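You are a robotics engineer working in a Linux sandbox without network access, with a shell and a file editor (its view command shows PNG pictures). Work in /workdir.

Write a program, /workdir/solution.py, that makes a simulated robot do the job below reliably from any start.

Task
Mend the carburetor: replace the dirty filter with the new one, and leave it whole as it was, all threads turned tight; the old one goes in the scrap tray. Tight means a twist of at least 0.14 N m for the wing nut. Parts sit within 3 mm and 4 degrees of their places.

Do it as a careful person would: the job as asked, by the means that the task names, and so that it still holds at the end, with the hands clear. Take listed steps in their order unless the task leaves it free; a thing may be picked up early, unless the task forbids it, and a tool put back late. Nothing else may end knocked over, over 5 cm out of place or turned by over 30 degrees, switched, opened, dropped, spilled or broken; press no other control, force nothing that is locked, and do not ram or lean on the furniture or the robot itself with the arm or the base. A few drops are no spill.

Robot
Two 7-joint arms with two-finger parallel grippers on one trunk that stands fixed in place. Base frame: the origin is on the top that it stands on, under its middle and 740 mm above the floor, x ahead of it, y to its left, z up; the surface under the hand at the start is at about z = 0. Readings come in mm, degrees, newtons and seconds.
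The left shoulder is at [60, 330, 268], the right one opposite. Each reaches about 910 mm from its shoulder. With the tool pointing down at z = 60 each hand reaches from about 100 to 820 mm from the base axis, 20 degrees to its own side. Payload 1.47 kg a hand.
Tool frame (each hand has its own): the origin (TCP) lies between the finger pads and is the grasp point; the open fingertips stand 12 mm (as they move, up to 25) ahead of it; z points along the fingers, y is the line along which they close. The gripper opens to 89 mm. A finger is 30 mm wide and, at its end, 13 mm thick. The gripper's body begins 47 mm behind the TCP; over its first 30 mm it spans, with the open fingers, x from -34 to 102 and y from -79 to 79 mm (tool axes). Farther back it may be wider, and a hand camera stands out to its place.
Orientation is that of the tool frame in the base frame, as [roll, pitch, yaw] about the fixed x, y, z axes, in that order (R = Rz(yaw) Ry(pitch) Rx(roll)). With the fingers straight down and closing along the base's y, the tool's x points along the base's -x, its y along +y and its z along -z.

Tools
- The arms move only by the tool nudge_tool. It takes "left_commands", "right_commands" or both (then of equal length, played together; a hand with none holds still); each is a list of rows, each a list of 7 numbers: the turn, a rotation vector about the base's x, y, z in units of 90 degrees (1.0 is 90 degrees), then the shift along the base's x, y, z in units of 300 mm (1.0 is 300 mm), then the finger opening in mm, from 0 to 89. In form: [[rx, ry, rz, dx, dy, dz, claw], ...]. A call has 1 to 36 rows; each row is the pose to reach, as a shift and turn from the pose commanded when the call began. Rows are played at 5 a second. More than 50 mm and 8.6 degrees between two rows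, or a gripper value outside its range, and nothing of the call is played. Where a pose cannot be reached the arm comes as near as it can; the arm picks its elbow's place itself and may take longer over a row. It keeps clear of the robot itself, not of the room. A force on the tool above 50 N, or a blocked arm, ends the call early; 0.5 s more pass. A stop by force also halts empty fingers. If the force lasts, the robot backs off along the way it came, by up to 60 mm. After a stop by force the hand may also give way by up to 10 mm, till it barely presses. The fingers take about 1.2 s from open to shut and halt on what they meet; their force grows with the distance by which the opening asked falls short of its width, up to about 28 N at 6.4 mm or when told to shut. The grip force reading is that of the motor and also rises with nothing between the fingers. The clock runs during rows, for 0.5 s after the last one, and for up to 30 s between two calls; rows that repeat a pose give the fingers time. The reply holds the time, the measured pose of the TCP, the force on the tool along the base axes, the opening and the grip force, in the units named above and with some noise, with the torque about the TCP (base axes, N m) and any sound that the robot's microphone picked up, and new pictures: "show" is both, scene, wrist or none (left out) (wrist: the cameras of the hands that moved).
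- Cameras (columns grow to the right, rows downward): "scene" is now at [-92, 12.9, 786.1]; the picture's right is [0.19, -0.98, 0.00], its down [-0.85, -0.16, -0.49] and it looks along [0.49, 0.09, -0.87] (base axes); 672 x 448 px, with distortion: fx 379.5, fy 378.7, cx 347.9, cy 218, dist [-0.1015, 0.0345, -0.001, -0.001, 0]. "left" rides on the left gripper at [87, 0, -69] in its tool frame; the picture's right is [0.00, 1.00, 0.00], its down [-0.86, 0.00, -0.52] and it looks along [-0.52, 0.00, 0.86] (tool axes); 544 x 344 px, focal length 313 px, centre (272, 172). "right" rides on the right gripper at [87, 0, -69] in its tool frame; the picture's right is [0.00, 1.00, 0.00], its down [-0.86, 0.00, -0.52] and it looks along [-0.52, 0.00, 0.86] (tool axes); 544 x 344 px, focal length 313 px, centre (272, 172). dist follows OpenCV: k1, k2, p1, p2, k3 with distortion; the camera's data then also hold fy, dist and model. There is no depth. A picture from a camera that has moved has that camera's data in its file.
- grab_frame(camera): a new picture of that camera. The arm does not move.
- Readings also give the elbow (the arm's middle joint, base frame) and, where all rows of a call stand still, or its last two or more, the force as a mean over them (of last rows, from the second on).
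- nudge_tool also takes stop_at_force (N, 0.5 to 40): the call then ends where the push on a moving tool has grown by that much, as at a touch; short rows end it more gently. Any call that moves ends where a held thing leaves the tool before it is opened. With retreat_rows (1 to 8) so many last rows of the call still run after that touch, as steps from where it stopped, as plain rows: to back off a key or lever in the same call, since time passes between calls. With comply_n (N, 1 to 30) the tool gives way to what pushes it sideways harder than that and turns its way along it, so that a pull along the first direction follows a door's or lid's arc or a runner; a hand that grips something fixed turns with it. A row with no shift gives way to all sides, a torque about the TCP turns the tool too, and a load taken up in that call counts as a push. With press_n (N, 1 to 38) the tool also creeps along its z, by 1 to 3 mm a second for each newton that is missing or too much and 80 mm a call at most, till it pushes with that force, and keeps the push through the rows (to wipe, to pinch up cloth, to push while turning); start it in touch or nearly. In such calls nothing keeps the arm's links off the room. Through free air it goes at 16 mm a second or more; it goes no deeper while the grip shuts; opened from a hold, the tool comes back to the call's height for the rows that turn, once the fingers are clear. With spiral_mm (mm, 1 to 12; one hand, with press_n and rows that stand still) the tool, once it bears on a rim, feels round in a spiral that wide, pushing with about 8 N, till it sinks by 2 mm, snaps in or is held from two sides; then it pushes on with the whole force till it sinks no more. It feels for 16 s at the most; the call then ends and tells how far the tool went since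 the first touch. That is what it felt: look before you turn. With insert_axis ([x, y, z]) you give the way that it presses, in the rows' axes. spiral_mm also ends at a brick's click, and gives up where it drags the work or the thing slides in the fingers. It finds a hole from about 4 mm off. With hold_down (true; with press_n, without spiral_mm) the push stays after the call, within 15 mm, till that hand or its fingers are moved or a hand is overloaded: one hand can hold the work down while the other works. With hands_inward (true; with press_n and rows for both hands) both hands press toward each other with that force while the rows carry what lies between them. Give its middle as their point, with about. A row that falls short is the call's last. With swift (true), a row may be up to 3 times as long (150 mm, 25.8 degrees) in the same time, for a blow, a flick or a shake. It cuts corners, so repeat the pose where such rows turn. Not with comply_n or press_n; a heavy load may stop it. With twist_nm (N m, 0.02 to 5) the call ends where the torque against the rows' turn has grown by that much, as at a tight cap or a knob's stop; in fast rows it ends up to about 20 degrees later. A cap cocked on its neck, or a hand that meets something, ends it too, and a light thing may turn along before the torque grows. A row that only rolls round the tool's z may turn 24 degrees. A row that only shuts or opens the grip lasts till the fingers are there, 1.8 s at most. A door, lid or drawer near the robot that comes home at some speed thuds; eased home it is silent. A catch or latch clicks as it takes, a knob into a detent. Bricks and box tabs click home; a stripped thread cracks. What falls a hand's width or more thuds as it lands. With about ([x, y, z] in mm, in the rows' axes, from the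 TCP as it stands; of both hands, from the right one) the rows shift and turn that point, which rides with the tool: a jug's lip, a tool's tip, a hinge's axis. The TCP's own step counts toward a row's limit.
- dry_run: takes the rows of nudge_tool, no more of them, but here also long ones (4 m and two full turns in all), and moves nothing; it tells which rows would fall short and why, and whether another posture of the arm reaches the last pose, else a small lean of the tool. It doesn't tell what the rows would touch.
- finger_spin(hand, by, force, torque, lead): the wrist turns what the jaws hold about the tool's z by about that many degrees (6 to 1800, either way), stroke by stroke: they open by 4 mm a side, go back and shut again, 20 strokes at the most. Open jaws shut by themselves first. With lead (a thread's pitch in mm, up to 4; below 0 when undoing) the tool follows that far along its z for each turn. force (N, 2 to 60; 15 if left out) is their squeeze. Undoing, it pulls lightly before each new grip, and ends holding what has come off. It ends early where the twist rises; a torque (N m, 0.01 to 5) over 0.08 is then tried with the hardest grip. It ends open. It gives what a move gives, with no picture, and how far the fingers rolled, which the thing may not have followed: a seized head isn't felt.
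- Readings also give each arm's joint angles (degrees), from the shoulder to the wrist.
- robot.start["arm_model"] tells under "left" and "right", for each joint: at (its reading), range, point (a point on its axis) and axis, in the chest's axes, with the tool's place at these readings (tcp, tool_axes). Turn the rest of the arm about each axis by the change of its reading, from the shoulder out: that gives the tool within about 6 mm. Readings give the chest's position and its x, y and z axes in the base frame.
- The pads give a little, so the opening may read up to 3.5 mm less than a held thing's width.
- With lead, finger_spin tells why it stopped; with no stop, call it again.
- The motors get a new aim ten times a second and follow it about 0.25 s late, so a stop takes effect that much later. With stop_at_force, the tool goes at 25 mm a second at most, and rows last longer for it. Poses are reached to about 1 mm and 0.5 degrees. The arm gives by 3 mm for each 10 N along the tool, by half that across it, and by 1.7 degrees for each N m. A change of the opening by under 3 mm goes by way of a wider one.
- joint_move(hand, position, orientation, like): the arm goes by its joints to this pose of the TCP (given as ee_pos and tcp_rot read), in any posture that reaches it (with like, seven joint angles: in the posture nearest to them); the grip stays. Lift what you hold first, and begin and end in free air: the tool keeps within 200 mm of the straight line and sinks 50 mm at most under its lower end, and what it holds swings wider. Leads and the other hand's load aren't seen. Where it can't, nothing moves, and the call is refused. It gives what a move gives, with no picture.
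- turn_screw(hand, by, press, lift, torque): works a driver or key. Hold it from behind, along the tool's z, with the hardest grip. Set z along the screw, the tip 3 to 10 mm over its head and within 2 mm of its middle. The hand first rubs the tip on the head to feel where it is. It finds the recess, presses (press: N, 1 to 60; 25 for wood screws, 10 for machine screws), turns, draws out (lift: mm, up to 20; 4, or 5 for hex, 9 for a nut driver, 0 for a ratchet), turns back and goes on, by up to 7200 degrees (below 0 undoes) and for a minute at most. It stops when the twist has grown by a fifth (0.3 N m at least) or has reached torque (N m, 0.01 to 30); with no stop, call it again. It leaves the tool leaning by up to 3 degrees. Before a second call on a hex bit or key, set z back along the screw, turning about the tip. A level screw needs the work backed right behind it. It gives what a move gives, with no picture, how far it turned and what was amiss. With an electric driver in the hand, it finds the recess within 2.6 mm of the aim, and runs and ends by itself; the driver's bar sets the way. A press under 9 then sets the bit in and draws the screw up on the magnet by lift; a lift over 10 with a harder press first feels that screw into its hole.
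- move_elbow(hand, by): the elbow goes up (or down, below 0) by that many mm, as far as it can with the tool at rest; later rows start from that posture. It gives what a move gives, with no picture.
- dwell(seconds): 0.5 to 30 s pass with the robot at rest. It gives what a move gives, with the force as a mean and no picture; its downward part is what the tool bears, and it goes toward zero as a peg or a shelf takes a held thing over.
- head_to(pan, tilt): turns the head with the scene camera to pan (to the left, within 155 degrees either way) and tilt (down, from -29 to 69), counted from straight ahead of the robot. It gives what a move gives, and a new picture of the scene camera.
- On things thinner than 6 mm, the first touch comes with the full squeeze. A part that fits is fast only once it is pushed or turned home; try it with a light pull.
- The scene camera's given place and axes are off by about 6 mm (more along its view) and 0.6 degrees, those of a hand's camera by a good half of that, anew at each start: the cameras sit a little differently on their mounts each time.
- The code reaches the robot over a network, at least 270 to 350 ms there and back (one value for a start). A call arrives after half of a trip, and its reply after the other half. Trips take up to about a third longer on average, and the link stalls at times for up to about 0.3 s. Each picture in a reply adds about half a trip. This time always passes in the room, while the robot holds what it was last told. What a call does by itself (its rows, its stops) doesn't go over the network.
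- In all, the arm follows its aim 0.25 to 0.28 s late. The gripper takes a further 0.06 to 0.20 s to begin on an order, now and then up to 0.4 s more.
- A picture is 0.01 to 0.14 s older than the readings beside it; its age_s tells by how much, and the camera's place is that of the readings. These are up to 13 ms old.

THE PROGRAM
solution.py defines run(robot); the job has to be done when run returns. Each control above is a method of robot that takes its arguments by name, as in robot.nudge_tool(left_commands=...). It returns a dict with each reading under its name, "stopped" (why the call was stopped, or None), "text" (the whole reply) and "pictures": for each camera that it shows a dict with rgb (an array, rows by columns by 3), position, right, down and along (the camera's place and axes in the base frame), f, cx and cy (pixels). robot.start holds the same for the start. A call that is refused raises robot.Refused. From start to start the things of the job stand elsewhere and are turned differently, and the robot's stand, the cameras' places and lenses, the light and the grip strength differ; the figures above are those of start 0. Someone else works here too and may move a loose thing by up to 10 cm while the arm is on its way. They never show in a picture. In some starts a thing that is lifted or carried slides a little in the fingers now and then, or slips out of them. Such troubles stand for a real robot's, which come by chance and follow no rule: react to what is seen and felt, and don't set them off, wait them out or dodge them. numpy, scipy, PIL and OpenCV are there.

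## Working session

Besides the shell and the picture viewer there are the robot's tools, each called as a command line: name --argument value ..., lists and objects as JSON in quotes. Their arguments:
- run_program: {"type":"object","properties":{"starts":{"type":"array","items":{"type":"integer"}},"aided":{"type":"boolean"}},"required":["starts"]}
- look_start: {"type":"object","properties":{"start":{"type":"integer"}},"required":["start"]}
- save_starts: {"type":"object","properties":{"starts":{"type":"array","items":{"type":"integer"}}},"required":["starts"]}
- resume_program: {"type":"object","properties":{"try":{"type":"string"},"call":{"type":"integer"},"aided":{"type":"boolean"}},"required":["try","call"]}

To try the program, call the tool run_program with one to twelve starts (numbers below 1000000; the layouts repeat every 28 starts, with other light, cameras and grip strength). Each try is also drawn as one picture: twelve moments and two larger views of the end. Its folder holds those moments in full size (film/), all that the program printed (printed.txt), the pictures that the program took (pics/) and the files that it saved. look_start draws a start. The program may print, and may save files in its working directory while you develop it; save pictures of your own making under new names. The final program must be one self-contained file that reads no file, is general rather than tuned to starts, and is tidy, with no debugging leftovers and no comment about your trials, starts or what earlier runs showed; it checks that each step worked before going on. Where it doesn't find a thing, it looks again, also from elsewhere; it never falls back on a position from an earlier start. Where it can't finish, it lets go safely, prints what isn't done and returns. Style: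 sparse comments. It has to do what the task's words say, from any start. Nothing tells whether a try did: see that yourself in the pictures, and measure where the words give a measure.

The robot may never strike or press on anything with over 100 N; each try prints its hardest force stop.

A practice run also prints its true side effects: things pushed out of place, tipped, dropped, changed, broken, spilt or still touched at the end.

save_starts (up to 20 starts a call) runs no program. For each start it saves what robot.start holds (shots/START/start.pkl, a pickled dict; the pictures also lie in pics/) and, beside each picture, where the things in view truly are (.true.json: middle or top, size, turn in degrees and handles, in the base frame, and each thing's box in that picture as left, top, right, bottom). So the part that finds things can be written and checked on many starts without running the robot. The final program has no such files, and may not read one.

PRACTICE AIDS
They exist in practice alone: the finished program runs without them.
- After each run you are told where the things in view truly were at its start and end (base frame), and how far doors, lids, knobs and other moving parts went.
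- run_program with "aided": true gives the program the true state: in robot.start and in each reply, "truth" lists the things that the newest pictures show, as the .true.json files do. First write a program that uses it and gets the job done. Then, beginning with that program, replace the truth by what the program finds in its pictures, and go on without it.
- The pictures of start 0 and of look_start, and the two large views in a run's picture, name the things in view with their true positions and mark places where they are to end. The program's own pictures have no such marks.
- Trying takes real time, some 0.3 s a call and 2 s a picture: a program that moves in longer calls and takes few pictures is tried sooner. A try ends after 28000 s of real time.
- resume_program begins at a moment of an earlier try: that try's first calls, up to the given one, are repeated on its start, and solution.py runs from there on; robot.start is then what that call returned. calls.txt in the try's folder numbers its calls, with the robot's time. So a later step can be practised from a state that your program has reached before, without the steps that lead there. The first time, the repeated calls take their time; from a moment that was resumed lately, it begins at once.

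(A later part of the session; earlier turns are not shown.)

View /workdir/dev/v.png

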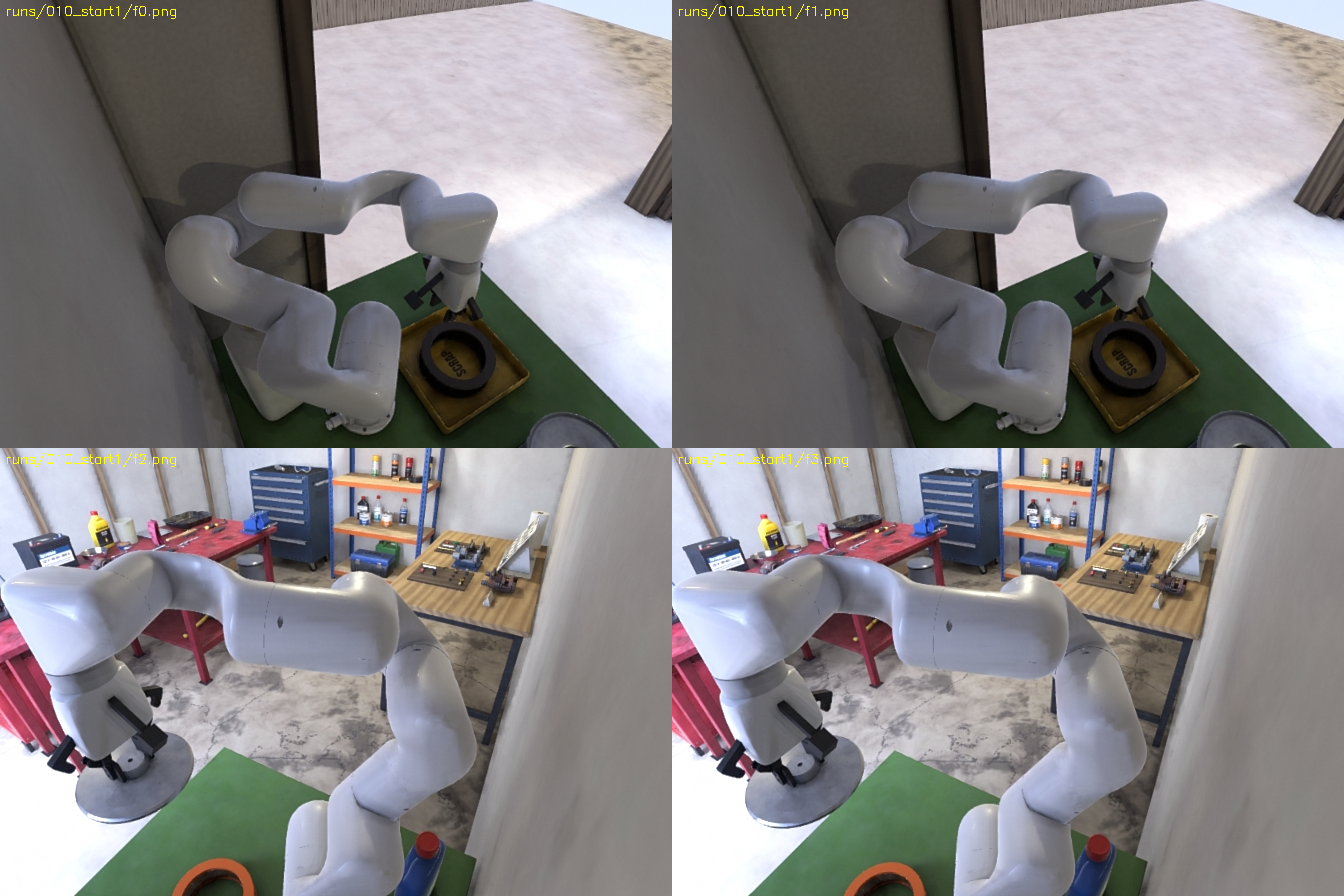

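```bash
cd /workdir && ls && ls dev runs && cat solution.py
```

```text
dev
pics
runs
shots
solution.py
start0
dev:
aided.py
col.py
lib0.py
m0.png
m12.png
m24.png
mont.py
ortho.py
pr.sh
v.png

runs:
002_start1
004_start1
005_start1
006_start1
007_start1
008_start1
009_start1
010_start1
011_start1
012_start1
013_start0
013_start2
014_start0
014_start2
import math, pickle
import numpy as np, cv2
from scipy.spatial.transform import Rotation as Rot

DOWN = np.diag([-1.0, 1.0, -1.0])
def rz(d): return Rot.from_euler('z', d, degrees=True).as_matrix()
def unit(d): return np.array([math.cos(math.radians(d)), math.sin(math.radians(d))])
SH = {'left': np.array([60., 330.]), 'right': np.array([60., -330.])}
PICS = []

class Hand:
    def __init__(s, robot, side):
        s.robot, s.side = robot, side
        s.take(robot.start)
        s.claw = 89.0
        s.yaw = 0.0
        s.cp, s.cR = s.p.copy(), s.R.copy()
        s.minel = 999
        s.held = None
    def take(s, r):
        s.r = r
        s.p = np.array(r[s.side + '_ee_pos'], float)
        s.R = Rot.from_euler('xyz', r[s.side + '_tcp_rot'], degrees=True).as_matrix()
        s.width = r[s.side + '_gripper_width']
        s.force = np.array(r.get(s.side + '_mean force', r[s.side + '_force']))
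        s.moment = np.array(r[s.side + '_moment'])
        return r
    def truth(s, name):
        for t in s.r.get('truth') or []:
            if t['name'] == name: return t
    def log(s, what):
        r = s.r
        x = ''
        if s.held and s.truth(s.held):
            t = s.truth(s.held)
            x = f"HELD {s.held[:5]} {np.round(s.R.T @ (np.array(t['centre']) - s.p), 1).tolist()} yaw {(t['yaw'] - s.yaw) % 360:.0f} tilt {t['tilt']}"
        print(s.side[0], what, '->', s.p.tolist(), f'a {s.yaw:.0f} w', s.width, 'F', np.round(s.force, 1).tolist(), 'Mz', s.moment[2], 'j7', r[s.side + '_joint angles'][6], 'el', r[s.side + '_elbow'][0], 't', r['t'], x)
        std = ('t:', 'left_', 'right_', 'chest', 'head', 'right joints', 'left joints', 'pictures')
        for l in r['text'].split('\n'):
            if not l.startswith(std): print('     >>', l)
    def go(s, p=None, yaw=None, claw=None, step=35.0, turn=8.0, hold=1, free=True, **kw):
        p = s.cp if p is None else np.asarray(p, float)
        yaw = s.yaw if yaw is None else yaw
        if claw is not None: s.claw = claw
        fix = Rot.from_matrix(rz(s.yaw) @ DOWN @ s.cR.T).as_rotvec()
        d, w = p - s.cp, yaw - s.yaw
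        n = max(1, math.ceil(np.linalg.norm(d) / step), math.ceil(abs(w) / turn))
        if n + hold > 36:
            s.go(s.cp + d / 2, s.yaw + w / 2, None, step, turn, 0, free, **kw)
            return s.go(p, yaw, None, step, turn, hold, free, **kw)
        rows = []
        for k in range(1, n + 1):
            rv = (Rot.from_euler('z', w * k / n, degrees=True) * Rot.from_rotvec(fix * k / n)).as_rotvec(degrees=True)
            rows.append([*map(float, rv / 90), *map(float, d * k / n / 300), float(s.claw)])
        r = s.take(s.robot.nudge_tool(**{s.side + '_commands': rows + [rows[-1]] * hold}, **kw))
        s.cp, s.cR = p, rz(yaw) @ DOWN
        if r['stopped']:
            a = math.degrees(math.atan2(-s.R[1, 0], -s.R[0, 0]))
            mid = (s.yaw + yaw) / 2
            yaw = mid + (a - mid + 180) % 360 - 180
            s.cp, s.cR = s.p.copy(), rz(yaw) @ DOWN
        elif free:
            s.cp = s.cp + 0.25 * (s.p - s.cp)
            s.cR = Rot.from_rotvec(0.25 * Rot.from_matrix(s.R @ s.cR.T).as_rotvec()).as_matrix() @ s.cR
        s.yaw = yaw
        s.log(f'go {np.round(p, 1).tolist()} {kw if kw else ""}')
        return r['stopped']
    def home(s):
        m = 1 if s.side == 'right' else -1
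        p, a = np.array([420., -330. * m, 380.]), -70. * m
        rot = Rot.from_matrix(rz(a) @ DOWN).as_euler('xyz', degrees=True)
        s.take(s.robot.joint_move(hand=s.side, position=p.tolist(), orientation=rot.tolist(), like=[0, -15, 0, 105, 0, 90, -110]))
        s.cp, s.cR, s.yaw = p, rz(a) @ DOWN, a
        s.log('home'); print(s.r[s.side + '_joint angles'])
    def grip(s, claw):
        s.claw = claw
        s.take(s.robot.nudge_tool(**{s.side + '_commands': [[0, 0, 0, 0, 0, 0, claw]] * 2}))
        s.log(f'grip {claw}')
    def snap(s, name, cam=None):
        cam = cam or s.side
        r = s.robot.grab_frame(camera=cam); s.r['truth'] = r.get('truth')
        pic = r['pictures'][cam]
        pickle.dump(dict(pic, p=s.p, R=s.R, width=s.width, cam=cam, truth=r.get('truth')), open(f'{len(PICS):02d}_{name}.pkl', 'wb'))
        PICS.append(name)
    def at(s, name):
        return np.array(s.truth(name)['centre'])
    def bearing(s, xy):
        d = np.asarray(xy)[:2] - SH[s.side]
        return math.degrees(math.atan2(d[1], d[0]))

def spot(obst, rad, cy, pref):
    best = None
    for x in range(150, 520, 10):
        for y in range(int(cy) - 590, int(cy), 10):
            p = np.array([x, y], float)
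            m = min([np.linalg.norm(p - c) - r for c, r in obst] + [530 - x - rad, y - (cy - 600) - rad, np.linalg.norm(p - SH['right']) - 280])
            sc = min(m, 40) - 0.05 * np.linalg.norm(p - pref)
            if best is None or sc > best[0]: best = (sc, p, m)
    print('spot', best)
    return best[1]

def run(robot):
    L, h = Hand(robot, 'left'), Hand(robot, 'right')
    L.home()
    h.home()
    h.snap('scene0', 'scene')
    c = h.at('wing nut')[:2]
    for a, z in ((60, 320), (140, 240), (220, 300), (270, 230)):
        L.go([*(c - 15 * unit(a)), z], a, turn=8); L.snap('lid')
    tray = np.array(L.truth('air scrap')['top'][:2])
    L.go([tray[0] + 90, tray[1], 330], 40); L.snap('tray')
    L.home()
    for a, z in ((0, 320), (-90, 240), (-180, 300), (-260, 230)):
        h.go([*(c - 15 * unit(a)), z], a); h.snap('lid')
    h.go([*c, 220], -270, claw=50); h.go([*c, 201.5])
    z = 201.5
    for k in range(20):
        h.grip(0); h.held = 'wing nut'
        a = h.yaw
        h.go([*c, z + 0.6], a + (197 if k == 0 else 180), turn=20, free=False)
        z += 0.625
        if k >= 10:
            h.go([*c, z + 3], free=False, hold=3)
            if h.force[2] > -1.5: break
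            h.go([*c, z], free=False)
        h.held = None
        h.grip(50)
        h.go([*c, z], -270, turn=22)
    h.snap('nuthand')
    h.go([*c, 230]); h.snap('nuthand')
    new = h.at('new filter')[:2]
    ls = spot([(c, 205), (new, 180)], 86, c[1], c)
    ns = spot([(c, 205), (new, 125), (ls, 130)], 40, c[1], c)
    h.go([*ns, 230], -90); h.go([*ns, 40]); h.snap('nuthand')
    h.go([*ns, 18], step=2, stop_at_force=3); h.held = None
    h.grip(45); h.snap('nuttable')
    h.go([*ns, 90]); h.snap('nuttable')
    h.go([*ns, 240], claw=75); h.go([*c, 240]); h.snap('lidbare'); h.go([*c, 183])
    h.grip(0); h.held = 'air cleaner top'; h.snap('lidhand')
    h.go([*c, 200], step=5); h.go([*c, 250]); h.snap('lidhand')
    h.go([*ls, 250]); h.go([*ls, 60]); h.snap('lidhand')
    h.go([*ls, 30], step=3, stop_at_force=4); h.held = None
    h.grip(75); h.go([*ls, 130]); h.snap('lidtable')
    h.go([*ls, 300]); h.home()
    h.snap('scene1', 'scene')
    L.go([*(c - 15 * unit(90)), 260], 90); L.snap('dirty')
    g = np.array([68.5, 0])
    L.go([*(c + g), 200], 90, claw=50); L.go([*(c + g), 146]); L.grip(0); L.held = 'dirty filter'
    L.go([*(c + g), 160], step=5); L.go([*(c + g), 250]); L.snap('dirtyhand')
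    tray = np.array(L.truth('air scrap')['top'][:2])
    L.go([*(tray + g), 250]); L.snap('dirtyhand'); L.go([*(tray + g), 150]); L.go([*(tray + g), 70])
    L.go([*(tray + g), 40], step=3, stop_at_force=4); L.held = None
    L.grip(36); L.go([*(tray + g), 150]); L.go([*(tray + g), 260]); L.go([tray[0] + 90, tray[1], 330], 40, claw=89); L.snap('dirtytray')
    L.home()
    new = h.at('new filter')[:2]
    def score(b):
        p = new + 68.5 * unit(b)
        return min(np.linalg.norm(p - SH['right']) - 280, np.linalg.norm(p - c) - 205, 40)
    b = max(range(-180, 180, 10), key=score)
    def yaw_for(b, p):
        mid = h.bearing(p) - 150
        return mid + (b + 90 - mid + 90) % 180 - 90
    for k in range(3):
        p = new + 68.5 * unit(b)
        a = yaw_for(b, p)
        h.go([*p, 250 if k == 0 else 160], a, claw=60); h.go([*p, 160]); h.snap('new')
        n2 = h.at('new filter')[:2]
        if np.linalg.norm(n2 - new) < 2: break
        print('MOVED', new, n2); new = n2
        b = max(range(-180, 180, 10), key=score)
    h.go([*p, 85]); h.snap('new'); h.go([*p, 46], step=5, stop_at_force=6)
    h.grip(0); h.held = 'new filter'; h.snap('newhand')
    h.go([*p, 250]); h.snap('newhand')
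    q = c + 68.5 * unit(b)
    h.go([*q, 250]); h.go([*q, 160]); h.snap('newhand')
    h.go([*q, 135], step=2, stop_at_force=4); h.held = None
    h.grip(45); h.go([*q, 230]); h.go([*(c - 15 * unit(-90)), 240], -90, claw=75); h.snap('newpan')
    print('NEW', h.truth('new filter'))
    h.snap('scene2', 'scene')
    ls = h.at('air cleaner top')[:2]
    h.go([*ls, 240]); h.go([*ls, 110]); h.snap('lidtable')
    ls = h.at('air cleaner top')[:2]
    h.go([*ls, 40]); h.grip(0); h.held = 'air cleaner top'
    h.go([*ls, 250]); h.go([*c, 250]); h.go([*c, 226]); h.snap('lidhand')
    h.go([*c, 170], step=3, stop_at_force=6); h.held = None
    h.grip(75); h.go([*c, 240]); h.snap('lidbare')
    ns = h.at('wing nut')[:2]
    h.go([*ns, 240], claw=50); h.go([*ns, 80]); h.snap('nuttable')
    ns = h.at('wing nut')[:2]
    a = -90 + (h.truth('wing nut')['yaw'] + 90 + 90) % 180 - 90
    h.go([*ns, 50], a); h.go([*ns, 27.5]); h.snap('nuttable'); h.grip(0); h.held = 'wing nut'; h.snap('nuthand')
    h.go([*ns, 230]); h.go([*c, 230], -90); h.go([*c, 216]); h.snap('nuthand')
    h.go([*c, 200], step=1, stop_at_force=3)
    z = h.p[2]
    for k in range(20):
        h.go([*c, z - 0.5], hold=0, free=False)
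        if h.go([*c, z - 1.1], -270, turn=12, twist_nm=0.15, free=False): break
        h.held = None
        h.grip(50)
        z = h.truth('wing nut')['foot_top_z'][0] + 28
        h.go([*c, z], -90, turn=22); h.grip(0); h.held = 'wing nut'
    a = h.yaw; h.held = None
    h.grip(50); h.go([*c, 201.5], a + 180 if a < -200 else a, turn=22); h.grip(0); h.held = 'wing nut'
    for k in range(4):
        h.go([*c, 201.5], h.yaw - 30, turn=1, twist_nm=0.4, free=False)
        if h.r['stopped']: break
    h.held = None
    h.grip(50); h.go([*c, 260]); h.snap('lid')
    h.home()
```

```bash
cd /workdir && cat dev/ortho.py dev/mont.py dev/pr.sh dev/col.py; ls runs/014_start0 runs/014_start2; ls shots/0 shots/0/pics; cat shots/0/pics/*scene*.true.json | head -120
```

```text
import pickle,cv2,numpy as np,sys
def project(pic,P):
    P=np.asarray(P,float)-pic['position']
    z=P@pic['along']; x=P@pic['right']/z; y=P@pic['down']/z
    if 'dist' in pic:
        k1,k2,p1,p2,k3=pic['dist']; r2=x*x+y*y; g=1+k1*r2+k2*r2*r2+k3*r2**3
        x,y=x*g+2*p1*x*y+p2*(r2+2*x*x),y*g+p1*(r2+2*y*y)+2*p2*x*y
    return np.stack([pic['cx']+pic['f']*x,pic['cy']+pic.get('fy',pic['f'])*y],-1)
if __name__=='__main__':
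    ims=[]
    for i in (1,9,26,27):
        pic=pickle.load(open(f'shots/{i}/start.pkl','rb'))['pictures']['scene']
        xs=np.arange(600,-350,-1.6); ys=np.arange(800,-650,-1.6)
        X,Yy=np.meshgrid(xs,ys,indexing='ij')
        uv=project(pic,np.stack([X,Yy,0*X],-1)).astype(np.float32)
        im=cv2.remap(pic['rgb'],uv[...,0],uv[...,1],cv2.INTER_LINEAR)[:,:,::-1].copy()
        im=(255*(im/255.)**0.7).astype(np.uint8)
        for x in range(-300,601,100):
            r=int((600-x)/1.6); cv2.line(im,(0,r),(im.shape[1],r),(0,255,255),1); cv2.putText(im,str(x),(0,r-2),0,0.4,(0,0,255))
        for y in range(-600,801,100):
            c=int((800-y)/1.6); cv2.line(im,(c,0),(c,im.shape[0]),(0,255,255),1); cv2.putText(im,str(y),(c+2,12),0,0.4,(0,0,255))
        ims.append(im)
    cv2.imwrite('dev/v.png',np.vstack([np.hstack(ims[:2]),np.hstack(ims[2:])]))
import sys,cv2,numpy as np,os
out=sys.argv[1]; cols=int(sys.argv[2]); sc=float(sys.argv[3]); fs=sys.argv[4:]
ims=[]
for f in fs:
    im=cv2.imread(f)
    im=cv2.resize(im,None,fx=sc,fy=sc,interpolation=cv2.INTER_CUBIC if sc>1 else cv2.INTER_AREA)
    cv2.putText(im,'/'.join(f.split('/')[-3:])[-40:],(5,15),0,0.45,(0,255,255),1)
    ims.append(im)
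H=max(i.shape[0] for i in ims);W=max(i.shape[1] for i in ims)
ims=[cv2.copyMakeBorder(i,0,H-i.shape[0],0,W-i.shape[1],0) for i in ims]
while len(ims)%cols: ims.append(np.zeros_like(ims[0]))
cv2.imwrite(out,np.vstack([np.hstack(ims[r:r+cols]) for r in range(0,len(ims),cols)]))
#!/bin/bash
grep -v ">> stopped in\|so far" $(ls -d runs/$1*)/printed.txt | sed 's/stop None//; s/stop stopped in row/STOP/; s/(right hand): the//; s/(left hand): the//; s/by as much as was asked.*t / t /; s/, /,/g' | cut -c1-${2:-190}
import pickle,json,glob,cv2,numpy as np
from ortho import project
import matplotlib; matplotlib.use('Agg'); import matplotlib.pyplot as plt
def ring(c,r,z,n=60):
    a=np.linspace(0,2*np.pi,n,endpoint=False); return np.stack([c[0]+r*np.cos(a),c[1]+r*np.sin(a),z+0*a],-1)
S={k:[] for k in('table','lid','orange','tray','dirty')}
def add(k,pic,P):
    uv=np.round(project(pic,P)).astype(int); h,w=pic['rgb'].shape[:2]
    ok=(uv[:,0]>=0)&(uv[:,0]<w)&(uv[:,1]>=0)&(uv[:,1]<(h if 'dist' in pic else 220))
    im=cv2.GaussianBlur(pic['rgb'].astype(np.float32),(0,0),1)
    S[k].append(im[uv[ok,1],uv[ok,0]])
for i in range(40):
    s=pickle.load(open(f'shots/{i}/start.pkl','rb'))
    T={t['name']:t for t in json.load(open(f'shots/{i}/pics/000_scene.true.json'))['things']}
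    c=T['wing nut']['centre']; n=T['new filter']['centre']
    for cam,pic in s['pictures'].items():
        add('lid',pic,ring(c,55,153)); add('orange',pic,ring(n,68,50)); 
        if cam=='left': add('tray',pic,ring([280,c[1]+280],70,4))
        P=np.array([[x,c[1]+y,0] for x in(440,500) for y in range(-560,560,40) if abs(y)>200 and np.hypot(x-n[0],c[1]+y-n[1])>190])
        add('table',pic,P)
for f in glob.glob('runs/014*/*_dirty.pkl')+glob.glob('runs/008*/d[67].pkl'):
    pic=pickle.load(open(f,'rb')); c=[t for t in pic['truth'] if t['name']=='dirty filter'][0]['centre']; add('dirty',pic,ring(c,68,148))
fig,ax=plt.subplots(1,2,figsize=(16,8))
for k,col in zip(S,('g','b','r','y','k')):
    v=np.log(np.vstack(S[k])+6)
    ax[0].plot(v[:,0]-v[:,1],v[:,2]-v[:,1],col+'.',ms=2); ax[1].plot(v[:,1]-(v[:,0]+v[:,2])/2,v.mean(1),col+'.',ms=2)
ax[0].set_xlabel('r-g');ax[0].set_ylabel('b-g');ax[0].grid();ax[1].grid();ax[1].set_xlabel('green');ax[1].set_ylabel('logI')
plt.tight_layout();plt.savefig('dev/v.png',dpi=80)
runs/014_start0:
00_scene0.pkl
01_lid.pkl
02_lid.pkl
03_lid.pkl
04_lid.pkl
05_tray.pkl
06_lid.pkl
07_lid.pkl
08_lid.pkl
09_lid.pkl
10_nuthand.pkl
11_nuthand.pkl
12_nuthand.pkl
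13_nuttable.pkl
14_nuttable.pkl
15_lidbare.pkl
16_lidhand.pkl
17_lidhand.pkl
18_lidhand.pkl
19_lidtable.pkl
20_scene1.pkl
21_dirty.pkl
22_dirtyhand.pkl
23_dirtyhand.pkl
24_dirtytray.pkl
25_new.pkl
26_new.pkl
27_newhand.pkl
28_newhand.pkl
29_newhand.pkl
30_newpan.pkl
31_scene2.pkl
32_lidtable.pkl
33_lidhand.pkl
34_lidbare.pkl
35_nuttable.pkl
36_nuttable.pkl
37_nuthand.pkl
38_nuthand.pkl
calls.txt
film
film.png
pics
printed.txt
solution.py

runs/014_start2:
00_scene0.pkl
01_lid.pkl
02_lid.pkl
03_lid.pkl
04_lid.pkl
05_tray.pkl
06_lid.pkl
07_lid.pkl
08_lid.pkl
09_lid.pkl
10_nuthand.pkl
11_nuthand.pkl
12_nuthand.pkl
13_nuttable.pkl
14_nuttable.pkl
15_lidbare.pkl
16_lidhand.pkl
17_lidhand.pkl
18_lidhand.pkl
19_lidtable.pkl
20_scene1.pkl
21_dirty.pkl
22_dirtyhand.pkl
23_dirtyhand.pkl
24_dirtytray.pkl
25_new.pkl
26_new.pkl
27_newhand.pkl
28_newhand.pkl
29_newhand.pkl
30_newpan.pkl
31_scene2.pkl
32_lidtable.pkl
33_lidhand.pkl
34_lidbare.pkl
35_nuttable.pkl
36_nuttable.pkl
37_nuthand.pkl
38_nuthand.pkl
39_lid.pkl
calls.txt
film
film.png
pics
printed.txt
solution.py
shots/0:
pics
start.pkl

shots/0/pics:
000_left.json
000_left.png
000_left.true.json
000_right.json
000_right.png
000_right.true.json
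000_scene.json
000_scene.png
000_scene.true.json
{"time_s": 0.0, "things": [{"name": "new filter", "centre": [353.0, -87.0, 25.0], "size": [158.0, 158.0, 50.0], "yaw": -36.0, "tilt": 0, "foot_top_z": [0.0, 50.0], "box": [395, 191, 468, 263]}, {"name": "air cleaner top", "centre": [300.0, 80.0, 159.0], "size": [172.0, 172.0, 31.0], "yaw": 90.0, "tilt": 0, "foot_top_z": [143.0, 174.0], "box": [311, 170, 398, 247]}, {"name": "wing nut", "centre": [300.0, 80.0, 184.0], "size": [38.0, 14.0, 19.0], "yaw": 90.0, "tilt": 0, "foot_top_z": [174.0, 193.0], "box": [345, 191, 365, 202]}, {"name": "dirty filter", "centre": [300.0, 80.0, 123.0], "size": [158.0, 158.0, 50.0], "yaw": 90.0, "tilt": 0, "foot_top_z": [98.0, 148.0], "box": [317, 229, 391, 253]}, {"name": "air scrap", "top": [280.0, 360.0, 4.0], "size": [224.0, 224.0], "yaw": 90.0}]}
```

```bash
cd /workdir && cat > dev/pk.py <<'E'
import sys,pickle,cv2,numpy as np
# usage: pk.py out cols scale pkls...
out=sys.argv[1]; cols=int(sys.argv[2]); sc=float(sys.argv[3]); ims=[]
for f in sys.argv[4:]:
    p=pickle.load(open(f,'rb')); im=np.ascontiguousarray(p['rgb'][:,:,::-1])
    im=cv2.resize(im,None,fx=sc,fy=sc,interpolation=cv2.INTER_CUBIC if sc>1 else cv2.INTER_AREA)
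    cv2.putText(im,f[-28:]+' '+str(np.round(p.get('p',[0]))),(5,15),0,0.45,(0,255,255),1); ims.append(im)
H=max(i.shape[0] for i in ims);W=max(i.shape[1] for i in ims)
ims=[cv2.copyMakeBorder(i,0,H-i.shape[0],0,W-i.shape[1],0) for i in ims]
while len(ims)%cols: ims.append(np.zeros_like(ims[0]))
cv2.imwrite(out,np.vstack([np.hstack(ims[r:r+cols]) for r in range(0,len(ims),cols)]))
E
R=runs/014_start2; python dev/pk.py dev/v.png 3 1 $R/01_*.pkl $R/05*.pkl $R/07*.pkl $R/10*.pkl $R/11*.pkl $R/12*.pkl $R/13*.pkl $R/14*.pkl $R/15*.pkl $R/16*.pkl $R/17*.pkl $R/19*.pkl;  python dev/pk.py dev/v2.png 3 1 $R/21*.pkl $R/22*.pkl $R/23*.pkl $R/24*.pkl $R/25*.pkl $R/26*.pkl $R/28*.pkl $R/29*.pkl $R/30*.pkl $R/33*.pkl $R/35*.pkl $R/38*.pkl
```

```text
(no output)
```

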